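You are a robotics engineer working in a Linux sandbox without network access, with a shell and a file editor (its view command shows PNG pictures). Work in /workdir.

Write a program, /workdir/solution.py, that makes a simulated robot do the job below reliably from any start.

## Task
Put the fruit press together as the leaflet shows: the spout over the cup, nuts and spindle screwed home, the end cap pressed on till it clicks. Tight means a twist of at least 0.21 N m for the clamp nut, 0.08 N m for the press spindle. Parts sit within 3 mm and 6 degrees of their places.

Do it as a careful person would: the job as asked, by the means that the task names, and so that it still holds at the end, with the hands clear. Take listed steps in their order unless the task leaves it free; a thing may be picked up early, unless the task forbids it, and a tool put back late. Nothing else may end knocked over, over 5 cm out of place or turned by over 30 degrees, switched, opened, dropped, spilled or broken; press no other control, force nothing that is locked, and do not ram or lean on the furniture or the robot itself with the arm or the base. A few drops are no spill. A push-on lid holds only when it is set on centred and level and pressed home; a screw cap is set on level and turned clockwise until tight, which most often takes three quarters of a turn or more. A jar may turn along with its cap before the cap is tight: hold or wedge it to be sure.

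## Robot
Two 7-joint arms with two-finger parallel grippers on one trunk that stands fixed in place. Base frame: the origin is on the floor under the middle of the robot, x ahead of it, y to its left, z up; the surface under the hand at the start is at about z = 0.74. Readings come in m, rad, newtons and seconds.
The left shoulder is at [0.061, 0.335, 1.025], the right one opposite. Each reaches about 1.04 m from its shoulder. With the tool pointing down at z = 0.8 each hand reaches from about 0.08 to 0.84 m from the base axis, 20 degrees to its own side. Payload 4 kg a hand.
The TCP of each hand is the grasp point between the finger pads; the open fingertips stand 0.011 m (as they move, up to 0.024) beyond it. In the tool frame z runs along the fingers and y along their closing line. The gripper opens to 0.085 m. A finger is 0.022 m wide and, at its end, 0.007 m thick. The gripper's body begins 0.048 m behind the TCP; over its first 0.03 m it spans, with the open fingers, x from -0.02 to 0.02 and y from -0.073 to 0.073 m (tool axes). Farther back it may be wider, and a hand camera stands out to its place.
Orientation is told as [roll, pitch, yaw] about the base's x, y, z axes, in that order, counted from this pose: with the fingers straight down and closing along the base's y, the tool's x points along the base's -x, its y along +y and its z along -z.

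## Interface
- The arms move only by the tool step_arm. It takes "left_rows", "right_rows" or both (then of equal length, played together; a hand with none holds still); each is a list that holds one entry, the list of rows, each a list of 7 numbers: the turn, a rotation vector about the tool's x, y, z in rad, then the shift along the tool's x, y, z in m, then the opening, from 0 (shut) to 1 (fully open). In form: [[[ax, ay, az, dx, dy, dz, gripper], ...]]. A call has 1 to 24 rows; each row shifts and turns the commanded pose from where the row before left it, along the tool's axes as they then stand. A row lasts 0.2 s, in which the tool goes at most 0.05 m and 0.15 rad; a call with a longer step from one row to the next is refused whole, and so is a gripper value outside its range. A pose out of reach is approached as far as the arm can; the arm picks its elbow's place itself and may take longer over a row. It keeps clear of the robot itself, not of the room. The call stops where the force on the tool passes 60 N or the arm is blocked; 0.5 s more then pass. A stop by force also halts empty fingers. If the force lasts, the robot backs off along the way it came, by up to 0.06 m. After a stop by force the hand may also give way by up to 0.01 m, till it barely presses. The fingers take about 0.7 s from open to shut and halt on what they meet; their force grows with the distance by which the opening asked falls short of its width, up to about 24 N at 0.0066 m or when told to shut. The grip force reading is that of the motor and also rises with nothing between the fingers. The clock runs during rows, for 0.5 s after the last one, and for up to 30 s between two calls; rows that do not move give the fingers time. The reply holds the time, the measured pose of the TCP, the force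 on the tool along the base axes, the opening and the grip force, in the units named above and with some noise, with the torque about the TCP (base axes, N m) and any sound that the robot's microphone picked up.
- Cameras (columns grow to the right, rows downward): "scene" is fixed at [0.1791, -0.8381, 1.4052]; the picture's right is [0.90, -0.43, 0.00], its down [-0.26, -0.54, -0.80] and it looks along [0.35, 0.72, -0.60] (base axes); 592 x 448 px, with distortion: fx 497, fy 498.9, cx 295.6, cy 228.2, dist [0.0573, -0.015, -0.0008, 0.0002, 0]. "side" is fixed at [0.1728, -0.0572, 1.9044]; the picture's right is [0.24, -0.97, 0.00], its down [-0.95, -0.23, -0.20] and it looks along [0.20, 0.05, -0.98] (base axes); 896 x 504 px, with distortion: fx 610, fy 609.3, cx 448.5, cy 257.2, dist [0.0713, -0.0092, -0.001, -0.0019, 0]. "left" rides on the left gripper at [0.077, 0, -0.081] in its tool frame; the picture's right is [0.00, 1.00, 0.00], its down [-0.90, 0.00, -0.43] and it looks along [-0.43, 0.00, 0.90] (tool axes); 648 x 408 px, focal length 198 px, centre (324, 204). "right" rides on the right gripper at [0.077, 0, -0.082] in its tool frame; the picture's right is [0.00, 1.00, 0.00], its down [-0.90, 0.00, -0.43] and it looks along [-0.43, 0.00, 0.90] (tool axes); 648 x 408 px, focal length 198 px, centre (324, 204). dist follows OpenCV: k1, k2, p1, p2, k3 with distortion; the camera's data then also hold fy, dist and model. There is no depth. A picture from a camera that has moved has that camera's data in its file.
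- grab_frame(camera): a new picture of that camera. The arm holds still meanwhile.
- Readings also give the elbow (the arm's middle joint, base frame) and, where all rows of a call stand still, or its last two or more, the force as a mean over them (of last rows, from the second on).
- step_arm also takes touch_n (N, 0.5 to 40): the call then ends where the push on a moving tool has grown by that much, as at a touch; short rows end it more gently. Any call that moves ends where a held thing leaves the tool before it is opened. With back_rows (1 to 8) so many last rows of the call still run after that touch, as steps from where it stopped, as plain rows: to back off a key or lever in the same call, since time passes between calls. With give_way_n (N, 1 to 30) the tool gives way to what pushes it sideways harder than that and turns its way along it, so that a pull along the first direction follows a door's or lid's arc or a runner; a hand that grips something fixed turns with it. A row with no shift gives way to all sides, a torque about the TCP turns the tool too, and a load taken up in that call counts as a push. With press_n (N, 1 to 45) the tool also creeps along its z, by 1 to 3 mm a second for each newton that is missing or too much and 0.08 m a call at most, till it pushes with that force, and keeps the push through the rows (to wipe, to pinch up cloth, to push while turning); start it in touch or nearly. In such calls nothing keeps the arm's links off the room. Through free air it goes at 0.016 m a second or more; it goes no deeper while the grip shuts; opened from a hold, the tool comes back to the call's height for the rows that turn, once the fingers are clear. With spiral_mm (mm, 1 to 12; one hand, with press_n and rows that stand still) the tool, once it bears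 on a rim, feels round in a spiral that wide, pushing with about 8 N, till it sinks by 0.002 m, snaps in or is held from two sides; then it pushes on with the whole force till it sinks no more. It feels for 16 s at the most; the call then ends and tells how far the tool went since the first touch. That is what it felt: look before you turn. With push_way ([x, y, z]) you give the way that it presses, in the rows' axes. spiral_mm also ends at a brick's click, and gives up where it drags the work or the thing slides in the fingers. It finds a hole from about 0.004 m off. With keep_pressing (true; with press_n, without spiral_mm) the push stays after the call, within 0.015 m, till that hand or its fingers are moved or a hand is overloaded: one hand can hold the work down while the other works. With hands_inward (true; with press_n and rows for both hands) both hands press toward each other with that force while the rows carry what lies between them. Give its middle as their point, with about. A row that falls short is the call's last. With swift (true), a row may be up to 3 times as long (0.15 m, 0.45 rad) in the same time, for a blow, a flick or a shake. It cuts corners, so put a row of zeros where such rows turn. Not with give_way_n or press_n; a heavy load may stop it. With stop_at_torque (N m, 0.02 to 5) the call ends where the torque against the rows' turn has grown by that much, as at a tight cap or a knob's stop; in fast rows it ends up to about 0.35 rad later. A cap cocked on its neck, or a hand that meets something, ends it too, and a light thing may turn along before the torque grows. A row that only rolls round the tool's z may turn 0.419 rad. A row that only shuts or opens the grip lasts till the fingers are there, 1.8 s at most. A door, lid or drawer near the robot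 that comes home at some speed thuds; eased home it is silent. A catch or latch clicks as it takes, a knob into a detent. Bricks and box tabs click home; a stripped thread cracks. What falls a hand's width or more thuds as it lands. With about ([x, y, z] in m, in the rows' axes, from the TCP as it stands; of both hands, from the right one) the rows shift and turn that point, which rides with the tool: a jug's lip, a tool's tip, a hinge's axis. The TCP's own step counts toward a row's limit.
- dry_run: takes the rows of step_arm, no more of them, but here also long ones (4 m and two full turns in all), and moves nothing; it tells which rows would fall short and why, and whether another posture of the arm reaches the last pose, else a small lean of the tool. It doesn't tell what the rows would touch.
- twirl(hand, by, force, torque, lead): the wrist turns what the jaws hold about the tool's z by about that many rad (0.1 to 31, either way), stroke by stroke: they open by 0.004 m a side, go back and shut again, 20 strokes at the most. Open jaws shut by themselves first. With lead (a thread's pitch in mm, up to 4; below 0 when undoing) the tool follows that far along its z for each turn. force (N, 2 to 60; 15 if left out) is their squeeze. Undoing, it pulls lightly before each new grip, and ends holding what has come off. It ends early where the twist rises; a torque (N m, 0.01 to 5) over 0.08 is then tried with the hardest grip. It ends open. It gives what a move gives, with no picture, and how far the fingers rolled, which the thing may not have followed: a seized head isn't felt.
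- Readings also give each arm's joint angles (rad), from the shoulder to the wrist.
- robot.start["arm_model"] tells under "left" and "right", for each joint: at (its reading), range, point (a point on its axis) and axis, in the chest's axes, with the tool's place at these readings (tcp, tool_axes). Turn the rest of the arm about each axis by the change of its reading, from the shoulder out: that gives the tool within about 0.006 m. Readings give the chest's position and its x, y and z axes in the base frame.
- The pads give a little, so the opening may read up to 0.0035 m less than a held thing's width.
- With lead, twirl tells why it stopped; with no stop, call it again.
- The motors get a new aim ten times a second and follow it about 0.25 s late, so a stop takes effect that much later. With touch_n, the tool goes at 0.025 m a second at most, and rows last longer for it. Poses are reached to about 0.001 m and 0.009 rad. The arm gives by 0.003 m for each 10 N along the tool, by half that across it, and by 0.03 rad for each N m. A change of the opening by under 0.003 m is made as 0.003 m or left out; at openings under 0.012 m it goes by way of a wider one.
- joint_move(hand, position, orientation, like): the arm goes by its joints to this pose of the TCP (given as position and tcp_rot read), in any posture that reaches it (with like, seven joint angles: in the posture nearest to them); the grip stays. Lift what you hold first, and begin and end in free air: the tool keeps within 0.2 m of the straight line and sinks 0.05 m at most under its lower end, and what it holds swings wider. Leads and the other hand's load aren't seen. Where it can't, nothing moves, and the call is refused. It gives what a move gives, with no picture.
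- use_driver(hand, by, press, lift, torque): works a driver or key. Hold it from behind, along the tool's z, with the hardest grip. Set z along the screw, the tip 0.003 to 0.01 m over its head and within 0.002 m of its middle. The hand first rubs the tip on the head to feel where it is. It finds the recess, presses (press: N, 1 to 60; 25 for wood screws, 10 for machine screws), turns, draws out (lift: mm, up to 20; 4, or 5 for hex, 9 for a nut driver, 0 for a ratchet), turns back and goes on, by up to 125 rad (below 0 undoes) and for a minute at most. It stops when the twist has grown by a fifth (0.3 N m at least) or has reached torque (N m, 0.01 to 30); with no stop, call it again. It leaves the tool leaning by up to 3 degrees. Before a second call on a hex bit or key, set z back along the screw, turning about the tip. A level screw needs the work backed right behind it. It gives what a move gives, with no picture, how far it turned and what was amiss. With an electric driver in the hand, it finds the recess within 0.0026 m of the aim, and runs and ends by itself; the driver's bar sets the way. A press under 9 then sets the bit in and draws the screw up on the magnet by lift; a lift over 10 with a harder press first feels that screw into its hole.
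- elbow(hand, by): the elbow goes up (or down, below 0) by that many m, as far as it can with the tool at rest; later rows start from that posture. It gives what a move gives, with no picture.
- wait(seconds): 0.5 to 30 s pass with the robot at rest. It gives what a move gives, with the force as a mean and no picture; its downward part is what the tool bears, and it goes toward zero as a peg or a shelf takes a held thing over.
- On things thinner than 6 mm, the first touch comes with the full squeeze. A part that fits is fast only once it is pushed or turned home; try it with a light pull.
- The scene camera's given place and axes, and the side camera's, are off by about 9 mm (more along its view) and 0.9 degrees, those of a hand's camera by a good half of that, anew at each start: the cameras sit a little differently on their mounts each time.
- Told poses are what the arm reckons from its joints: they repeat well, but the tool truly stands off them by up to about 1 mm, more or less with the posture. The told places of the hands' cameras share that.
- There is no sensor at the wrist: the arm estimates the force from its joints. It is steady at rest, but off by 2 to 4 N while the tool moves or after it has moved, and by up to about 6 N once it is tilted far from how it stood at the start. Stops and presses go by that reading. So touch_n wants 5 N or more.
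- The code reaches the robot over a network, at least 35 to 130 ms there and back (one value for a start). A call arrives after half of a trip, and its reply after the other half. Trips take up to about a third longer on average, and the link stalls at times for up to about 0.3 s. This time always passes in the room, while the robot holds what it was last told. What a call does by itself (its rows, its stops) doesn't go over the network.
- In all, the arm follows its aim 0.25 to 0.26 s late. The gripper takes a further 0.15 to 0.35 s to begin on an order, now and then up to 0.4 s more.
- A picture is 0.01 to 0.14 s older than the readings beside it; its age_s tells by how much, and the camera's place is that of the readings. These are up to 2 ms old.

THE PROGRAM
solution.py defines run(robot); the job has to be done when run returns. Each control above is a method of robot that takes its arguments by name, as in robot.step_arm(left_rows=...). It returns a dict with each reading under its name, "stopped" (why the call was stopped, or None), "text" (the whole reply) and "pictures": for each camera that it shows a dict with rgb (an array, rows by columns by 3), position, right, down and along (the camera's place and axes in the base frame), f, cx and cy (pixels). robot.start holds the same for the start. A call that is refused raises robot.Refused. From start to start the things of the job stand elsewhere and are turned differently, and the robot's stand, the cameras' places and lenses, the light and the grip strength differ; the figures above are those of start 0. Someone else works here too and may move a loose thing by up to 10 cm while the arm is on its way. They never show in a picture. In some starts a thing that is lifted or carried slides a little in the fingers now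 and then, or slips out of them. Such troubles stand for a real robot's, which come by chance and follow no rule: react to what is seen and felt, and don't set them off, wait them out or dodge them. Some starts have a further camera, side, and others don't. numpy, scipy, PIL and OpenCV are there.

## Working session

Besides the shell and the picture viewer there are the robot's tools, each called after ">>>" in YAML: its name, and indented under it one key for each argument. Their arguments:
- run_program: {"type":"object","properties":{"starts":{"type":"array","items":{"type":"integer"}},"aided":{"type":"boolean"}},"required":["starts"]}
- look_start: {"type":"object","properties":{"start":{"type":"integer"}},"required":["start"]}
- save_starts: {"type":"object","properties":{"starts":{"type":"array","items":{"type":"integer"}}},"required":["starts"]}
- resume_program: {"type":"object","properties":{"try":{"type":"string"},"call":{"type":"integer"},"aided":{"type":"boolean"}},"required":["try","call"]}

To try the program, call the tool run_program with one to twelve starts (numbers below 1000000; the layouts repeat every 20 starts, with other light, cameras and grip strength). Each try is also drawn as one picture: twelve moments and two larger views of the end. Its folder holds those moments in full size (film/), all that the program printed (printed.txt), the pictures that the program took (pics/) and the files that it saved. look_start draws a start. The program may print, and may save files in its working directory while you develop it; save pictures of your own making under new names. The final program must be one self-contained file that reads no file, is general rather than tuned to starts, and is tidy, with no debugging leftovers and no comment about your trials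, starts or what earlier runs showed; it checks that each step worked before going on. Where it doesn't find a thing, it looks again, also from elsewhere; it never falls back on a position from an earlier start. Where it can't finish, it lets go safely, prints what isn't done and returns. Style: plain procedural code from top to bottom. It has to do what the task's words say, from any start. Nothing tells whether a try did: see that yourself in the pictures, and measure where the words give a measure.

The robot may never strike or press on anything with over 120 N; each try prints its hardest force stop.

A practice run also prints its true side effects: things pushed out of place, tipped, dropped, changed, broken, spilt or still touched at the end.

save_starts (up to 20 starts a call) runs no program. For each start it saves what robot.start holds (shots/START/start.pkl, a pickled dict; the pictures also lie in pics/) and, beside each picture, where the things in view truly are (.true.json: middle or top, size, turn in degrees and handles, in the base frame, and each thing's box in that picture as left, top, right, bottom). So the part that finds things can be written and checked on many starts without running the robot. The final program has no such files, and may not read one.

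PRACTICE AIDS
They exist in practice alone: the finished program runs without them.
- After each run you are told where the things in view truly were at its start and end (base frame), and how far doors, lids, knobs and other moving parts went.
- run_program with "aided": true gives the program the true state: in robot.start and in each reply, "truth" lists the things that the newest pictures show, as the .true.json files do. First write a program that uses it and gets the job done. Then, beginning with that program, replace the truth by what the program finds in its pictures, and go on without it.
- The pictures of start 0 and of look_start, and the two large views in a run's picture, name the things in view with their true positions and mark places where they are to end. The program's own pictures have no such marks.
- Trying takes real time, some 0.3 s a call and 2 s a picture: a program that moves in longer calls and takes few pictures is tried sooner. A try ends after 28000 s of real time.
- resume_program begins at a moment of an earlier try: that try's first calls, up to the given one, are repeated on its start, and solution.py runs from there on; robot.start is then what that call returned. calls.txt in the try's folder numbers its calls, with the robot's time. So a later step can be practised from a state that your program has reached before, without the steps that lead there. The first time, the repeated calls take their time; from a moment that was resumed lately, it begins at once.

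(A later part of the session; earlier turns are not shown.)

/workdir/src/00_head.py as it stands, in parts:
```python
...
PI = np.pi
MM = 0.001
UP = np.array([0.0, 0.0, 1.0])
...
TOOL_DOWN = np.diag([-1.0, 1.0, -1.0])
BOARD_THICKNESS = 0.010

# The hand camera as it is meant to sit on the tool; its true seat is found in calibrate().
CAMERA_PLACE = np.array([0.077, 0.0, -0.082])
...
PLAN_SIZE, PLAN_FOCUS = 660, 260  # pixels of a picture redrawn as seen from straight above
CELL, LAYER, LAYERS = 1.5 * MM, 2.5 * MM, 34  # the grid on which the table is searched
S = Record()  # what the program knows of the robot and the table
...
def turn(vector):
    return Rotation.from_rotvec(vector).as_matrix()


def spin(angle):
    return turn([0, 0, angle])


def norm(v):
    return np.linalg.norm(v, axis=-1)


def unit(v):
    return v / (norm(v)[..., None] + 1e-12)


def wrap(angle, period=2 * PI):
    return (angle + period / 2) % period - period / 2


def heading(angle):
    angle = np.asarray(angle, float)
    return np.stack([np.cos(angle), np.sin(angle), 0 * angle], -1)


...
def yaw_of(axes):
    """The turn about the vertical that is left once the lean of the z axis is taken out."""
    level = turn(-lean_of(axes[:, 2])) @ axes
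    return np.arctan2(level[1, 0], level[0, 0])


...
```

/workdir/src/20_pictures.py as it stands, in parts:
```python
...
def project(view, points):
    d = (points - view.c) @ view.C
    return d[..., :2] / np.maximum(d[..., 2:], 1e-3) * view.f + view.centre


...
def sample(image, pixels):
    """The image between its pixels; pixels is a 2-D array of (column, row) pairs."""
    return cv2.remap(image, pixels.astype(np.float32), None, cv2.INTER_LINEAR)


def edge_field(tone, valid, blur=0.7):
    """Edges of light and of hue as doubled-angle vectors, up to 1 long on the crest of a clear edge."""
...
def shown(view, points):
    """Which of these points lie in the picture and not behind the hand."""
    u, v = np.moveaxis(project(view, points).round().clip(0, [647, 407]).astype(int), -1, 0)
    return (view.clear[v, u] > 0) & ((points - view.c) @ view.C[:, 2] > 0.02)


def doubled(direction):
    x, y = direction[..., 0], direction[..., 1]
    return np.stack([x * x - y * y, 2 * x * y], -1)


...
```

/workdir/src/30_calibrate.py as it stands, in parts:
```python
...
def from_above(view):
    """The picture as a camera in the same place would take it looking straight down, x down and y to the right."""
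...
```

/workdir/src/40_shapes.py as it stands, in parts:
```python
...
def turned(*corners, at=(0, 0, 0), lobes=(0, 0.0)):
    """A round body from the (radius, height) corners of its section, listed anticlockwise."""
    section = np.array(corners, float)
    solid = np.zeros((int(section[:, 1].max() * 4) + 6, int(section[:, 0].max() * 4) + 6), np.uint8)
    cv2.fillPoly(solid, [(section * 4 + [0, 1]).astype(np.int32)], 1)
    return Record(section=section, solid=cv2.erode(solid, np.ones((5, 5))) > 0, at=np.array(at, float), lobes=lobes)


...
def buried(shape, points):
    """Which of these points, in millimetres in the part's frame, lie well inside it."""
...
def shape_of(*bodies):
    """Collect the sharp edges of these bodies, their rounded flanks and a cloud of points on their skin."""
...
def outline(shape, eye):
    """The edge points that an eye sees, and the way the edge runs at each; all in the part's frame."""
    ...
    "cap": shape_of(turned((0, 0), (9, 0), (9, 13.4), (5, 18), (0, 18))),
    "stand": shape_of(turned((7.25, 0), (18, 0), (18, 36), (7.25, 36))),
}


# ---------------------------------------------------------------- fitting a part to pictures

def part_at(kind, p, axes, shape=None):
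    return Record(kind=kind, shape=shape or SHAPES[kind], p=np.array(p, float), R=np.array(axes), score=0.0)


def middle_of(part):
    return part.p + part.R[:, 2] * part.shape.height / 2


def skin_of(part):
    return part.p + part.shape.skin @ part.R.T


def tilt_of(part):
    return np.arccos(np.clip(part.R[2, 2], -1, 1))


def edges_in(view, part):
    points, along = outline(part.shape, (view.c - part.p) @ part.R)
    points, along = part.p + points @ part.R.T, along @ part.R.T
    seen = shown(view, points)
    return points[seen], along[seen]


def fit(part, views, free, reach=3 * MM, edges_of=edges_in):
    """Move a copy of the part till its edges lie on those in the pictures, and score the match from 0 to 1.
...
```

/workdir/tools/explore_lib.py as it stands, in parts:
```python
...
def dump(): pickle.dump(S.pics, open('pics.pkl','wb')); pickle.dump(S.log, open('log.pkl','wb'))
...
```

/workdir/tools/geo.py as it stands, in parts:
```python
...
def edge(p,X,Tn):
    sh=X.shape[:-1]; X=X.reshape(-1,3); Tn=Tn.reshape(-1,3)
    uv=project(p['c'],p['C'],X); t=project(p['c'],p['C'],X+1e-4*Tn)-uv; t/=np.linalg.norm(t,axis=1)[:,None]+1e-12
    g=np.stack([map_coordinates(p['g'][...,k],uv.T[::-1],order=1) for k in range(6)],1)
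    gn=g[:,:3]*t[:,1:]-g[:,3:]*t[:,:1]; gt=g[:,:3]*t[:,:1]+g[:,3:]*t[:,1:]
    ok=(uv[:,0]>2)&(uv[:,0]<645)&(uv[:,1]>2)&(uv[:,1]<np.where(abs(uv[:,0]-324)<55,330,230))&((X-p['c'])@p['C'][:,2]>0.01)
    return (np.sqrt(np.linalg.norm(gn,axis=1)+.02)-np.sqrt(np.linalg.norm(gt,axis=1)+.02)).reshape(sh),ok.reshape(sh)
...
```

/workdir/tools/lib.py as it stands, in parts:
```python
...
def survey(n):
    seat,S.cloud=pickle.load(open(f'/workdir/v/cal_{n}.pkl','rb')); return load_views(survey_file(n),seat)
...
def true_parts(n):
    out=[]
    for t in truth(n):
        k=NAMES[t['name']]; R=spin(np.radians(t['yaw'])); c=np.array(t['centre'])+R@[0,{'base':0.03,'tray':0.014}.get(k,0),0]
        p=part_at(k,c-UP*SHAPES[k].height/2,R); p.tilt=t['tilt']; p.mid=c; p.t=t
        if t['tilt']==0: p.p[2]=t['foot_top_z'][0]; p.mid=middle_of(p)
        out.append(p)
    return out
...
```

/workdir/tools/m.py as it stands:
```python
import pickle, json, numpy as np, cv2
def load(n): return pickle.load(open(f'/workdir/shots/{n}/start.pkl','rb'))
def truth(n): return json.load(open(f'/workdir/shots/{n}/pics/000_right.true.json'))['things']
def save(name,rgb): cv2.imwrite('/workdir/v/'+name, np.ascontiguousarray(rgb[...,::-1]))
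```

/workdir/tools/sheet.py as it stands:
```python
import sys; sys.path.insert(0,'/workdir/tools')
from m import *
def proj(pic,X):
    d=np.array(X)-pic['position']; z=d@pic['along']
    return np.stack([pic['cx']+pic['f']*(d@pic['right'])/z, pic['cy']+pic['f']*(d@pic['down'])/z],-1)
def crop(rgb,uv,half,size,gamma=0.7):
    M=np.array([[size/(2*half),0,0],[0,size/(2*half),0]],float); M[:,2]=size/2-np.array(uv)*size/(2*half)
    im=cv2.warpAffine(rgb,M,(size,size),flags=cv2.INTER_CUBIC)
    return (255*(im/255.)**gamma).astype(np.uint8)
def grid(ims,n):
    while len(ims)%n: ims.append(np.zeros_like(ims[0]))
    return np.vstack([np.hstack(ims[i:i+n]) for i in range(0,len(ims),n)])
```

View /workdir/v/a.png

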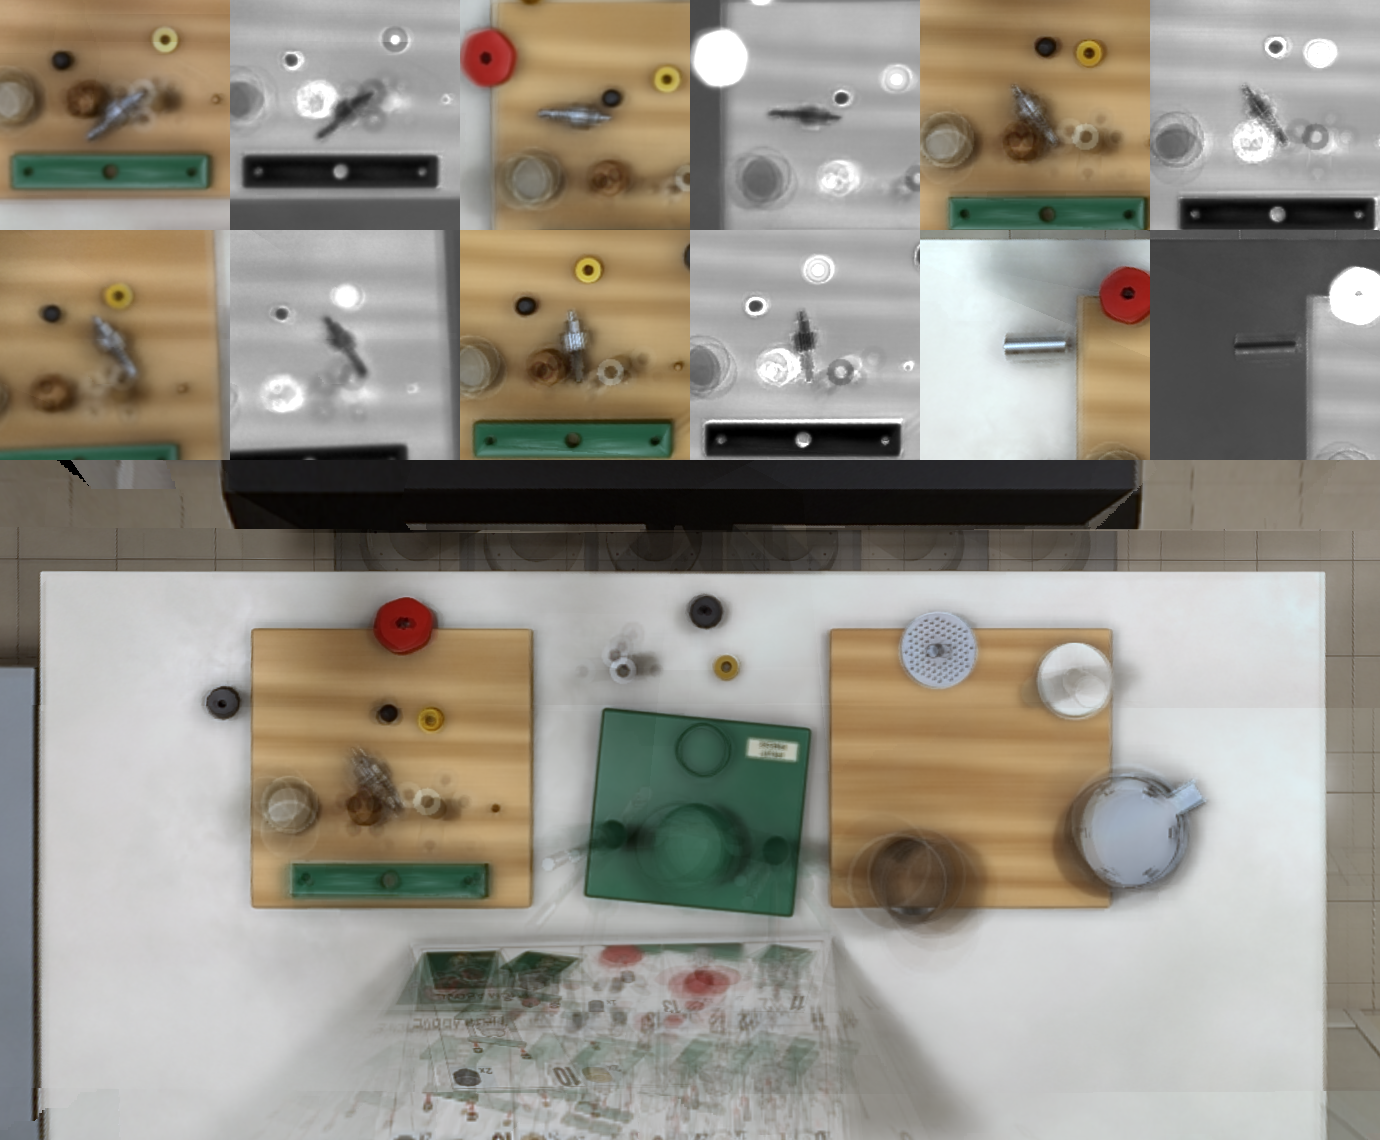

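```bash
cd /workdir; cat > src/50_search.py <<'EOF'


# ---------------------------------------------------------------- searching the table

def survey_stack(views, low, high):
    """For each height over this patch of table, the edges and the colours that the pictures agree on."""
    size = np.ceil((np.array(high) - low) / CELL).astype(int)
    edges, tones = np.zeros((LAYERS, *size, 3), np.float32), np.zeros((LAYERS // 3, *size, 3), np.float32)
    for view in views:
        plan = from_above(view)
        weight = plan.valid / (1 + np.sum(plan.slopes ** 2, 2)) ** 3 / (view.c[2] - S.table) ** 2
        weight = weight[..., None].astype(np.float32)
        fields = np.dstack([edge_field(plan.tone, plan.valid, 0.9) * weight, weight]), plan.tone * weight
        for k in range(LAYERS):
            drop = view.c[2] - S.table - k * LAYER
            if drop < 0.05:
                break
            scale, corner = CELL / drop * PLAN_FOCUS, ((low - view.c[:2]) / drop - plan.slopes[0, 0]) * PLAN_FOCUS
            for layers, field in zip((edges, tones), fields):
                if k < len(layers):
                    layers[k] += cv2.warpAffine(field, np.array([[scale, 0, corner[1]], [0, scale, corner[0]]]),
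                                                tuple(size[::-1]), flags=cv2.INTER_LINEAR | cv2.WARP_INVERSE_MAP)
    tones /= edges[:len(tones), ..., 2:] + 1e-6
    odd = []
    for tone in tones:
        change = tone - cv2.medianBlur((tone * 200).clip(0, 255).astype(np.uint8), 45) / 200
        odd.append(np.minimum(1, 2 * norm(change) + 6 * abs(change[..., 0] - change[..., 2])).astype(np.float32))
    return Record(low=np.array(low), tones=tones, odd=odd,
                  edges=np.moveaxis(edges[..., :2] / (edges[..., 2:] + 0.5), 3, 1).copy())


def rests(kind, lying):
    """The ways a thing can rest on the table or a board: on its side, or else upright or leaning on a board's edge."""
    shape, floors = SHAPES[kind], (0, BOARD_THICKNESS)
    if lying:
        ways = [(turn(PI / 2 * heading(a)), floor) for a in np.arange(40) * PI / 20 for floor in floors]
    elif kind == "base":
        ways = [(spin(yaw), 0) for yaw in np.arange(100) * PI / 50]
    elif kind == "yoke":
        ways = [(spin(yaw), floor) for yaw in np.arange(72) * PI / 72 for floor in floors]
    else:
        tilts = np.arcsin((BOARD_THICKNESS / shape.radius / np.array([1.1, 1.8])).clip(0, 0.8))
        ways = [(np.eye(3), floor) for floor in floors]
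        ways += [(turn(tilt * heading(a)), 0) for tilt in tilts for a in np.arange(8) * PI / 4
                 if shape.height < 2 * shape.radius + MM]
    return [part_at(kind, [0, 0, S.table + floor - (shape.skin @ axes[2]).min()], axes) for axes, floor in ways]


def edge_taps(way, stack):
    """Two sets of (image, offset, weight) that add up how well edges of either direction fit a thing resting so."""
    points, along = outline(way.shape, way.R[2])
    points, along = points @ way.R.T + way.p - UP * S.table, along @ way.R.T
    layers = np.round(points[:, 2] / LAYER).clip(0).astype(int)
    lengthwise = abs(unit(along[:, :2]) @ unit(way.R[:2, 0])) > 0.7
    for group in (lengthwise, ~lengthwise):
        keep = np.flatnonzero(group & (layers < LAYERS) & (norm(along[:, :2]) > 0.5))
        keep = keep[np.linspace(0, len(keep) - 1, min(len(keep), 24)).astype(int)]
        yield [(image, points[n], -weight / (len(keep) + 3))
               for n in keep for image, weight in zip(stack.edges[layers[n]], doubled(unit(along[n, 1::-1])))]


def blot_taps(way, stack):
    """The same for a thing on its side, whose glints drown its edges: it stands out, and the ground beside it doesn't."""
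    image = stack.odd[min(int((way.p[2] - S.table) / LAYER), len(stack.odd) - 1)]
    axis, across = way.R[:, 2], np.cross(UP, way.R[:, 2])
    heights = np.linspace(0.05, 0.95, 10) * way.shape.height
    radii = [norm(way.shape.skin[abs(way.shape.skin[:, 2] - h) < 2 * MM, :2]).max() for h in heights]
    for side in (1, -1):
        taps = [(image, h * axis + side * offset * across, weight / 10) for h, r in zip(heights, radii)
                for offset, weight in ((0.6 * r, 1), (r + 5 * MM, -0.6))]
        yield taps + [(image, axis * (way.shape.height / 2 + side * (way.shape.height / 2 + 6 * MM)), -0.15)]


def guesses(kind, stack, lying, allowed, count):
    """The allowed places that look most like this thing."""
    ways, margin = rests(kind, lying), int((SHAPES[kind].radius + SHAPES[kind].height) / CELL) + 10
    rows, columns = allowed.shape
    best, which = np.zeros((rows, columns), np.float32), np.zeros((rows, columns), int)
    for n, way in enumerate(ways):
        score, centre = 1, middle_of(way) * [1, 1, 0]
        for taps in (blot_taps if lying else edge_taps)(way, stack):
            total = np.zeros((rows + 2 * margin, columns + 2 * margin), np.float32)
            for image, offset, weight in taps:
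                i, j = margin - np.round((offset - centre)[:2] / CELL).astype(int)
                patch = total[i:i + rows, j:j + columns]
                cv2.scaleAdd(image, float(weight), patch, patch)
            score = score * total[margin:-margin, margin:-margin].clip(0)
        which[score > best] = n
        best = np.maximum(best, score)
    peaks = np.argwhere((best == cv2.dilate(best, np.ones((9, 9)))) & (best > 0) & allowed)
    found = []
    for i, j in peaks[np.argsort(-best[tuple(peaks.T)])[:count]]:
        way = ways[which[i, j]]
        place = np.append(stack.low + CELL * np.array([i, j]) - middle_of(way)[:2], 0)
        found.append(part_at(kind, way.p + place, way.R))
        found[-1].score = np.sqrt(best[i, j])
    return found


def colour_of(part, views):
    """The lightness, warmth and greenness of the part's upper side."""
    skin = skin_of(part)
    skin = skin[np.linspace(0, len(skin) - 1, 300).astype(int)]
    inward = skin + 1.5 * MM * unit(middle_of(part) - skin) * [1, 1, 0]
    tones = [np.zeros((0, 3))]
    for view in views:
        sight = unit(view.c - skin) * 2 * MM
        behind = buried(part.shape, (skin[:, None] + sight[:, None] * np.arange(1, 20)[:, None] - part.p) @ part.R / MM)
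        tones.append(sample(view.tone, project(view, inward)[None])[0][shown(view, skin) & ~behind.any(1)])
    red, green, blue = np.median(np.vstack(tones + [np.ones((1, 3))]), 0)
    light = (red + green + blue) / 3
    return np.array([light, (red - blue) / light, (green - (red + blue) / 2) / light])


def nearest_views(views, point, count=7):
    return sorted((v for v in views if shown(v, point)), key=lambda v: norm((v.c - point) * [1, 1, 0.7]))[:count]
EOF
cat > /tmp/s.py <<'EOF'
exec(open('/workdir/tools/lib.py').read())
out=[]
for n in map(int,sys.argv[1:]):
    V=survey(n); T=true_parts(n); low=np.array([0.14,-0.68]); st=survey_stack(V,low,[0.82,0.72]); t0=time.time()
    X=np.dstack(np.mgrid[:st.odd[0].shape[0],:st.odd[0].shape[1]])*CELL+low; allowed=np.ones(X.shape[:2],bool)
    for k in ('base','yoke','tray','basket','strainer','plunger','cup','wheel','nut','washer','cap','sleeve','stand','spindle'):
        for lying in (False,True)[:1+(k in('sleeve','spindle'))]:
            for g in guesses(k,st,lying,allowed,3 if k=='base' else 5):
                W=nearest_views(V,middle_of(g)); q=fit(g,W,[1,1,.3,1,1,k in('base','yoke') or lying])
                d=min([norm(middle_of(q)-p.mid) for p in T if p.kind==k and (p.tilt==90)==lying]+[1])
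                out.append((n,k,lying,d,g.score,q.score,*colour_of(q,W),*middle_of(q),np.degrees(tilt_of(q))))
        for p in T:
            if p.kind==k and k!='spindle':
                L=(np.dstack([X,0*X[...,0]])-p.mid)@p.R
                allowed&=~((abs(L[...,0])<0.11)&(abs(L[...,1]+0.03)<0.1) if k=='base' else (abs(L[...,0])<0.1)&(abs(L[...,1])<0.02) if k=='yoke' else norm(L[...,:2])<min(p.shape.radius,0.056)+0.004)
    print(n,time.time()-t0,flush=True)
pickle.dump(out,open(f'/tmp/cand{sys.argv[1]}.pkl','wb'))
EOF
cat > /tmp/r.py <<'EOF'
import pickle,numpy as np
np.set_printoptions(suppress=True,linewidth=200,precision=2)
o=pickle.load(open('/tmp/cand0.pkl','rb'))+pickle.load(open('/tmp/cand10.pkl','rb'))
for k,l in dict.fromkeys((x[1],x[2]) for x in o):
    A=np.array([[x[0],*x[3:]] for x in o if x[1:3]==(k,l)]); t=A[A[:,1]<0.008]; f=A[A[:,1]>=0.008]
    print(k,l,len(t),'err %.1f %.1f'%(np.median(t[:,1])*1e3,t[:,1].max()*1e3) if len(t) else '', 'T min',t[:,2:7].min(0) if len(t) else '','max',t[:,2:7].max(0) if len(t) else '')
    for r in f[np.argsort(-f[:,2]-f[:,3])[:3]]: print('        F',int(r[0]),r[2:7],r[7:10].round(3),round(r[10]))
EOF
export OMP_NUM_THREADS=1 OPENBLAS_NUM_THREADS=1; time (python3 /tmp/s.py 0 1 2 3 4 5 6 7 8 9 > /tmp/o1 2>&1 & python3 /tmp/s.py 10 11 12 13 14 15 16 17 18 19 > /tmp/o2 2>&1; wait); tail -n2 /tmp/o1; python3 /tmp/r.py
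```

```text
8 13.093950748443604
9 11.904990196228027
base False 20 err 1.8 3.9 T min [ 0.43  0.56  0.53 -0.19  0.2 ] max [ 0.53  0.63  0.58 -0.14  0.24]
        F 8 [ 0.22  0.28  0.64 -0.12  0.16] [0.4  0.18 0.84] 0
        F 7 [ 0.27  0.2   0.57 -0.15  0.2 ] [0.52 0.03 0.84] 1
        F 4 [0.23 0.23 0.79 0.28 0.02] [0.5  0.31 0.84] 2
yoke False 20 err 1.6 2.9 T min [ 0.6   0.75  0.57 -0.16  0.19] max [ 0.73  0.85  0.62 -0.11  0.24]
        F 9 [0.3  0.38 0.81 0.28 0.03] [0.4  0.21 0.74] 11
        F 11 [0.27 0.4  0.83 0.29 0.03] [0.29 0.34 0.74] 2
        F 4 [0.23 0.42 0.81 0.28 0.02] [0.59 0.34 0.74] 2
tray False 20 err 1.9 6.6 T min [ 0.27  0.27  0.62  0.01 -0.02] max [0.41 0.47 0.78 0.11 0.01]
        F 6 [ 0.39  0.3   0.73  0.05 -0.01] [0.33 0.52 0.75] 2
        F 18 [0.25 0.27 0.74 0.12 0.02] [0.47 0.52 0.76] 5
        F 9 [0.23 0.28 0.83 0.21 0.01] [0.38 0.25 0.75] 5
basket False 20 err 2.0 3.9 T min [ 0.45  0.5   0.54  0.12 -0.01] max [0.54 0.6  0.65 0.36 0.02]
        F 19 [0.29 0.32 0.83 0.21 0.01] [0.56 0.35 0.78] 17
        F 9 [0.27 0.32 0.81 0.21 0.02] [0.39 0.26 0.78] 11
        F 19 [0.32 0.24 0.83 0.19 0.01] [0.57 0.36 0.78] 1
strainer False 20 err 0.8 2.6 T min [ 0.41  0.48  0.82 -0.04 -0.03] max [ 0.66  0.73  0.9  -0.01 -0.  ]
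        F 9 [0.48 0.57 0.94 0.02 0.  ] [0.38 0.42 0.76] 1
        F 1 [ 0.48  0.56  0.96  0.02 -0.  ] [0.35 0.29 0.76] 0
        F 17 [0.47 0.56 0.99 0.01 0.  ] [0.42 0.53 0.76] 1
plunger False 20 err 1.0 2.5 T min [ 0.54  0.56  0.93 -0.02 -0.01] max [0.68 0.68 1.01 0.02 0.01]
        F 4 [0.34 0.29 0.77 0.23 0.02] [ 0.47 -0.14  0.78] 3
        F 10 [0.31 0.31 0.83 0.23 0.04] [ 0.54 -0.19  0.78] 3
        F 1 [0.31 0.29 0.78 0.27 0.03] [ 0.48 -0.24  0.78] 4
cup False 20 err 1.2 2.7 T min [0.47 0.53 0.71 0.11 0.01] max [0.53 0.59 0.79 0.19 0.04]
        F 18 [ 0.32  0.5   0.63  0.65 -0.26] [ 0.44 -0.14  0.75] 20
        F 19 [ 0.34  0.44  0.67  0.59 -0.27] [ 0.49 -0.13  0.75] 6
        F 10 [ 0.33  0.46  0.61  0.74 -0.3 ] [ 0.38 -0.34  0.75] 6
wheel False 20 err 1.4 2.5 T min [ 0.52  0.61  0.51  0.68 -0.37] max [ 0.66  0.75  0.62  0.98 -0.27]
        F 19 [0.43 0.25 0.97 0.01 0.01] [0.32 0.61 0.75] 17
        F 17 [0.27 0.33 0.8  0.28 0.03] [0.4  0.33 0.74] 7
        F 10 [ 0.29  0.3   0.6   0.2  -0.02] [ 0.39 -0.16  0.75] 24
nut False 40 err 1.2 2.7 T min [ 0.37  0.34  0.37 -0.02 -0.02] max [0.54 0.69 0.54 0.26 0.04]
        F 13 [0.44 0.39 0.78 0.38 0.08] [ 0.39 -0.17  0.75] 33
        F 9 [0.39 0.41 0.74 0.4  0.08] [ 0.43 -0.19  0.75] 29
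        F 14 [0.39 0.39 0.78 0.36 0.06] [ 0.49 -0.18  0.75] 26
washer False 40 err 0.9 3.4 T min [0.32 0.35 0.44 0.33 0.07] max [0.67 0.69 0.69 0.9  0.2 ]
        F 16 [0.33 0.36 0.53 0.06 0.  ] [ 0.36 -0.21  0.76] 25
        F 8 [0.27 0.37 0.56 0.11 0.01] [ 0.51 -0.15  0.76] 39
        F 2 [ 0.3   0.34  0.49  0.12 -0.03] [ 0.4  -0.19  0.76] 23
cap False 20 err 0.6 1.5 T min [0.4  0.44 0.32 0.2  0.  ] max [0.52 0.63 0.49 0.79 0.16]
        F 19 [ 0.27  0.37  0.74 -0.03  0.06] [0.8  0.29 0.76] 66
        F 16 [ 0.24  0.39  0.71  0.25 -0.09] [0.58 0.07 0.76] 24
        F 0 [ 0.26  0.35  0.71 -0.01  0.08] [0.69 0.15 0.76] 44
sleeve False 39 err 0.7 2.1 T min [ 0.33  0.45  0.6  -0.   -0.01] max [0.62 0.67 0.81 0.4  0.05]
        F 5 [ 0.29  0.26  0.55  0.33 -0.05] [ 0.77 -0.08  0.77] 8
        F 14 [ 0.27  0.27  0.51  0.37 -0.04] [ 0.77 -0.1   0.77] 8
        F 5 [ 0.26  0.27  0.96 -0.   -0.  ] [0.77 0.14 0.78] 23
sleeve True 0  T min  max 
        F 12 [ 0.79  0.37  0.21  0.18 -0.01] [ 0.18 -0.35  0.73] 90
        F 18 [0.8  0.32 0.23 0.28 0.04] [ 0.19 -0.28  0.75] 90
        F 2 [0.86 0.24 0.46 0.13 0.03] [ 0.2  -0.42  0.76] 99
stand False 0  T min  max 
        F 4 [0.48 0.59 0.57 0.47 0.03] [ 0.49 -0.21  0.77] 0
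        F 3 [0.47 0.57 0.53 0.53 0.05] [ 0.54 -0.26  0.77] 1
        F 17 [0.47 0.57 0.54 0.58 0.05] [ 0.54 -0.17  0.77] 1
spindle False 7 err 2.2 3.0 T min [ 0.28  0.29  0.63  0.05 -0.02] max [0.37 0.34 0.71 0.23 0.01]
        F 5 [0.34 0.09 0.89 0.05 0.01] [0.31 0.61 0.78] 6
        F 19 [0.32 0.09 0.96 0.03 0.  ] [0.32 0.59 0.79] 2
        F 7 [ 0.2   0.2   0.53  0.34 -0.04] [ 0.65 -0.22  0.78] 7
spindle True 6 err 1.3 2.9 T min [0.61 0.19 0.63 0.09 0.  ] max [0.74 0.26 0.7  0.19 0.02]
        F 2 [0.69 0.14 0.7  0.07 0.01] [ 0.2  -0.43  0.75] 85
        F 15 [ 0.8   0.01  0.81 -0.06 -0.  ] [ 0.78 -0.59  0.76] 78
        F 7 [ 0.73  0.06  0.8  -0.07 -0.  ] [ 0.68 -0.64  0.76] 67
real	3m58.723s
user	7m28.355s
sys	0m9.061s
```

```bash
cd /workdir; cat >> src/50_search.py <<'EOF'


def settle(part, views):
    """Fit a loose part, and hold it to the surface that it rests on."""
    lying, turns = tilt_of(part) > 1.2, part.kind in ("base", "yoke", "tray")
    part = fit(part, views, [1, 1, 0.3, *[0.2 if lying else 1] * 2, turns or lying])
    if part.kind == "tray":
        part = max((fit(part_at("tray", part.p, part.R @ spin(yaw)), views[:4], [0, 0, 0, 0, 0, 0.3], edges_of=spout_in)
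                    for yaw in np.arange(30) * PI / 15), key=score_of)
        part = fit(part, views, [1, 1, 0.3, 1, 1, 1])
    if lying or tilt_of(part) > min(0.12, 2.5 * MM / part.shape.radius):
        return part
    floor = S.table + BOARD_THICKNESS * (part.p[2] > S.table + BOARD_THICKNESS / 2) + MM * (part.kind == "spindle")
    return fit(part_at(part.kind, [*middle_of(part)[:2], floor], spin(yaw_of(part.R))), views, [1, 1, 0, 0, 0, turns])


def spout_in(view, tray):
    points, along = edges_in(view, tray)
    keep = (points - tray.p) @ tray.R[:, 1] < -0.057
    return points[keep], along[keep]


def score_of(part):
    return part.score


def footprint(part):
    return cv2.convexHull(skin_of(part)[:, :2].astype(np.float32))[:, 0]


def paint(mask, low, polygon, value):
    cv2.fillConvexPoly(mask, np.round((polygon - low) / CELL)[:, ::-1].astype(np.int32), value)


def find(kind, count, views, stack, others):
    """Up to so many things of this kind in the stack's patch of table, apart from the others."""
    least, darkest, lightest, warmth, greenness = LOOKS[kind]
    allowed, found = np.zeros(stack.odd[0].shape, np.uint8), []
    paint(allowed, stack.low, S.table_top, 1)
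    paint(allowed, stack.low, S.behind_leaflet, 0)
    for lying in (False, True)[:1 if kind in ("base", "yoke", "tray", "strainer", "wheel", "stand") else 2]:
        for other in others + found:
            if lying or (kind, other.kind) != ("spindle", "stand"):
                paint(allowed, stack.low, footprint(other), 0)
        candidates = []
        for guess in guesses(kind, stack, lying, allowed > 0, count + 3):
            near = nearest_views(views, middle_of(guess))
            ways = [guess, part_at(kind, 2 * middle_of(guess) - guess.p, guess.R * [1, -1, -1])]
            part = max((settle(way, near) for way in ways[:1 + lying]), key=score_of)
            light, warm, green = colour_of(part, near)
            if darkest < light < lightest and warmth[0] < warm < warmth[1] and greenness[0] < green < greenness[1]:
                candidates.append(part)
        for part in sorted(candidates, key=score_of, reverse=True):
            apart = all(norm(middle_of(part) - middle_of(other)) > 0.018 for other in found)
            if apart and len(found) < count and part.score > least * (0.7 if lying else 1):
                found.append(part)
        if len(found) == count:
            break
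    return found


def patches(mask, low):
    """The convex outlines of the large patches in a mask of the table, largest first."""
    mask = cv2.morphologyEx(mask.astype(np.uint8), cv2.MORPH_OPEN, np.ones((9, 9)))
    contours = sorted(cv2.findContours(mask, cv2.RETR_EXTERNAL, cv2.CHAIN_APPROX_SIMPLE)[0], key=cv2.contourArea)
    return [cv2.convexHull(c)[:, 0, ::-1] * CELL + low for c in contours[::-1] if cv2.contourArea(c) * CELL ** 2 > 0.012]


def map_table(stack):
    """Outline the table top and the wooden boards, and note where the table is plain."""
    kinds = []
    for tone in (stack.tones[0], stack.tones[round(BOARD_THICKNESS / LAYER)]):
        light = tone.mean(2) + 1e-6
        warm, green = (tone[..., 0] - tone[..., 2]) / light, 1.5 * (tone[..., 1] / light - 1)
        kinds.append(((light > 0.84) & (abs(warm) < 0.08), (light > 0.66) & (abs(warm - 0.33) < 0.15) & (abs(green) < 0.07),
                      green > 0.1))
    S.table_top = patches(np.any(kinds[0], 0), stack.low)[0]
    S.boards = patches(kinds[1][1], stack.low)


def map_leaflet(cloud):
    """The leaflet is the large sloping plane among the points that the pictures agree on."""
    cloud = cloud[(cloud[:, 2] > S.table + 0.03) & (cloud[:, 2] < S.table + 0.32)]
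    trios = cloud[np.random.default_rng(0).integers(len(cloud), size=(600, 3))]
    normals = unit(np.cross(trios[:, 1] - trios[:, 0], trios[:, 2] - trios[:, 0]))
    near = abs(np.sum((cloud[:, None] - trios[:, 0]) * normals, 2)) < 4 * MM
    sheet = cloud[near[:, (near.sum(0) * (abs(normals[:, 2]) < 0.85) * (norm(normals) > 0.5)).argmax()]]
    centre = sheet.mean(0)
    normal = np.linalg.svd(sheet - centre, full_matrices=False)[2][2]
    across = unit(np.cross(UP, normal))
    slope = np.cross(normal, across)
    left, right = np.percentile((sheet - centre) @ across, [0.5, 99.5]) + [-0.03, 0.03]
    foot = (S.table - centre[2]) / slope[2]
    top = max(((sheet - centre) @ slope).max() + 0.03, foot + LEAFLET_HEIGHT)
    u, v = np.meshgrid(np.linspace(left, right, 45), np.linspace(foot, top, 32))
    S.leaflet = (centre + u[..., None] * across + v[..., None] * slope).reshape(-1, 3)
    S.behind_leaflet = np.array([centre + u * across + v * slope for u, v in (
        (left + 0.02, foot), (right - 0.02, foot), (right, top + 0.3), (left, top + 0.3))])[:, :2]


def find_all(views, stack, wanted, known):
    found = []
    for kind in LOOKS:
        if kind in wanted:
            found += find(kind, wanted.count(kind), views, stack, known + found)
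    return found
EOF
cat >> src/40_shapes.py <<'EOF'
EOF
python3 - <<'EOF'
s=open('/workdir/src/40_shapes.py').read()
s=s.replace('''    "stand": shape_of(turned((7.25, 0), (18, 0), (18, 36), (7.25, 36))),
}
''','''    "stand": shape_of(turned((7.25, 0), (18, 0), (18, 36), (7.25, 36))),
}

# In the order of search: the least score, the least and greatest lightness, and the ranges of warmth and greenness.
LOOKS = {
    "base": (0.35, 0.3, 0.8, (-0.5, 0.1), (0.1, 0.5)),
    "yoke": (0.45, 0.3, 0.8, (-0.5, 0.1), (0.1, 0.5)),
    "wheel": (0.40, 0.3, 0.8, (0.4, 2.0), (-0.8, -0.15)),
    "plunger": (0.38, 0.8, 1.3, (-0.12, 0.18), (-0.06, 0.06)),
    "strainer": (0.34, 0.6, 1.1, (-0.15, 0.12), (-0.07, 0.05)),
    "basket": (0.35, 0.35, 1.0, (-0.15, 0.55), (-0.08, 0.1)),
    "tray": (0.22, 0.45, 1.1, (-0.15, 0.2), (-0.07, 0.07)),
    "cup": (0.38, 0.55, 1.0, (-0.02, 0.32), (-0.05, 0.1)),
    "stand": (0.30, 0.4, 0.9, (0.25, 0.9), (-0.08, 0.12)),
    "washer": (0.25, 0.3, 1.1, (0.24, 1.5), (0.04, 0.4)),
    "nut": (0.26, 0.0, 0.63, (-0.15, 0.45), (-0.08, 0.1)),
    "cap": (0.33, 0.0, 0.58, (-0.15, 1.0), (-0.08, 0.22)),
    "sleeve": (0.34, 0.45, 1.1, (-0.15, 0.55), (-0.06, 0.1)),
    "spindle": (0.20, 0.45, 1.1, (-0.15, 0.33), (-0.06, 0.08)),
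}
''')
open('/workdir/src/40_shapes.py','w').write(s)
s=open('/workdir/src/00_head.py').read()
s=s.replace('BOARD_THICKNESS = 0.010\n','BOARD_THICKNESS = 0.010\nLEAFLET_HEIGHT = 0.31\n')
open('/workdir/src/00_head.py','w').write(s)
EOF
cat > /tmp/s.py <<'EOF'
exec(open('/workdir/tools/lib.py').read())
ALL=list(LOOKS)+['washer','nut','sleeve']
for n in map(int,sys.argv[1:]):
    t0=time.time(); V=survey(n); T=true_parts(n); low=np.array([0.12,-0.72]); st=survey_stack(V,low,[0.84,0.76])
    map_table(st); map_leaflet(S.cloud); F=find_all(V,st,ALL,[]); s=f'{n} {time.time()-t0:.0f}s top {S.leaflet[:,2].max():.3f}:'; worst=0
    for p in T:
        c=[q for q in F if q.kind==p.kind]; q=min(c,key=lambda q:norm(middle_of(q)-p.mid)) if c else None
        if q is None: s+=f' {p.kind}/{p.tilt} NONE;'; continue
        d=norm(middle_of(q)-p.mid)*1e3; dt=np.degrees(tilt_of(q))-p.tilt; dy=np.degrees(wrap(yaw_of(q.R)-yaw_of(p.R),PI if p.kind=='yoke' else 2*PI)) if p.kind in('base','yoke','tray') else 0
        if d>2 or abs(dt)>3 or abs(dy)>2.5: s+=f' {p.kind}/{p.tilt} d{d:.1f} t{dt:.0f} y{dy:.0f} s{q.score:.2f};'
    if not any(q.kind=='stand' for q in F): s+=' no stand'
    print(s,flush=True)
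    im=np.ascontiguousarray((st.tones[4]**2*200).clip(0,255).astype(np.uint8))
    P=lambda poly,c:cv2.polylines(im,[np.round((poly-low)/CELL)[:,::-1].astype(np.int32)],True,c,2)
    P(S.table_top,(0,0,255)); P(S.behind_leaflet,(255,0,0)); [P(b,(255,255,0)) for b in S.boards]; [P(footprint(q),(255,0,255)) for q in F]
    cv2.putText(im,str(n),(5,40),0,1.5,(0,255,0),3); save(f'map{n}.png',im)
    pickle.dump(([(q.kind,q.p,q.R,q.score) for q in F],S.table_top,S.boards,S.leaflet,S.behind_leaflet),open(f'v/found{n}.pkl','wb'))
EOF
export OMP_NUM_THREADS=1 OPENBLAS_NUM_THREADS=1; time (python3 /tmp/s.py 0 1 2 3 4 5 6 7 8 9 > /tmp/o1 2>&1 & python3 /tmp/s.py 10 11 12 13 14 15 16 17 18 19 > /tmp/o2 2>&1; wait); cat /tmp/o1 /tmp/o2
python3 -c "
import sys; sys.path.insert(0,'tools')
from sheet import *
save('a.png',grid([cv2.resize(cv2.imread(f'v/map{n}.png')[...,::-1],(400,195),interpolation=cv2.INTER_AREA) for n in range(20)],4))"
```

```text
0 32s top 1.008: tray/9 d3.8 t-0 y-0 s0.49; strainer/10 d2.0 t0 y0 s0.53; washer/51 d1.3 t4 y0 s0.46; nut/12 d2.6 t3 y0 s0.58;
1 30s top 1.009: yoke/0 d1.8 t3 y-0 s0.80;
2 30s top 1.008: yoke/0 d1.8 t3 y0 s0.80; spindle/90 NONE;
3 30s top 1.006: basket/0 d2.7 t0 y0 s0.52; wheel/21 d2.2 t-0 y0 s0.69;
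4 32s top 1.009: tray/10 d3.9 t-1 y-1 s0.48; yoke/0 d1.7 t3 y-0 s0.85;
5 33s top 1.008: washer/49 d3.8 t-25 y0 s0.40;
6 33s top 1.008: tray/10 d8.8 t-8 y2 s0.34; washer/44 d1.2 t3 y0 s0.47; spindle/90 NONE;
7 32s top 1.009: spindle/90 NONE;
8 32s top 1.008: basket/12 d2.6 t1 y0 s0.52; yoke/0 d1.6 t3 y0 s0.84;
9 33s top 1.008: washer/0 d1.0 t8 y0 s0.56;
10 31s top 1.008: nut/0 d0.9 t7 y0 s0.61;
11 29s top 1.009: tray/8 d3.4 t0 y0 s0.48; spindle/90 d3.1 t-1 y0 s0.19;
12 31s top 1.010: washer/0 d0.7 t8 y0 s0.56; nut/13 d1.7 t6 y0 s0.34; nut/0 d0.9 t16 y0 s0.54;
13 33s top 1.010: yoke/0 d2.9 t5 y0 s0.83;
14 32s top 1.008: spindle/90 NONE;
15 32s top 1.007: tray/10 d2.5 t-1 y-0 s0.47; sleeve/90 d11.1 t1 y0 s0.28;
16 31s top 1.009: tray/8 d3.8 t0 y-1 s0.49; nut/0 d1.1 t9 y0 s0.57;
17 33s top 1.007:
18 32s top 1.009: washer/0 d1.5 t14 y0 s0.47; spindle/90 NONE;
19 30s top 1.005: base/0 d2.8 t0 y-0 s0.54; tray/0 d3.3 t0 y-1 s0.46; basket/0 d3.6 t0 y0 s0.56; strainer/0 d2.7 t0 y0 s0.73; plunger/0 d2.4 t0 y0 s0.62; yoke/0 d1.4 t4 y-0 s0.76; nut/13 d2.3 t1 y0 s0.56; no stand
real	5m18.032s
user	10m7.338s
sys	0m8.689s
```

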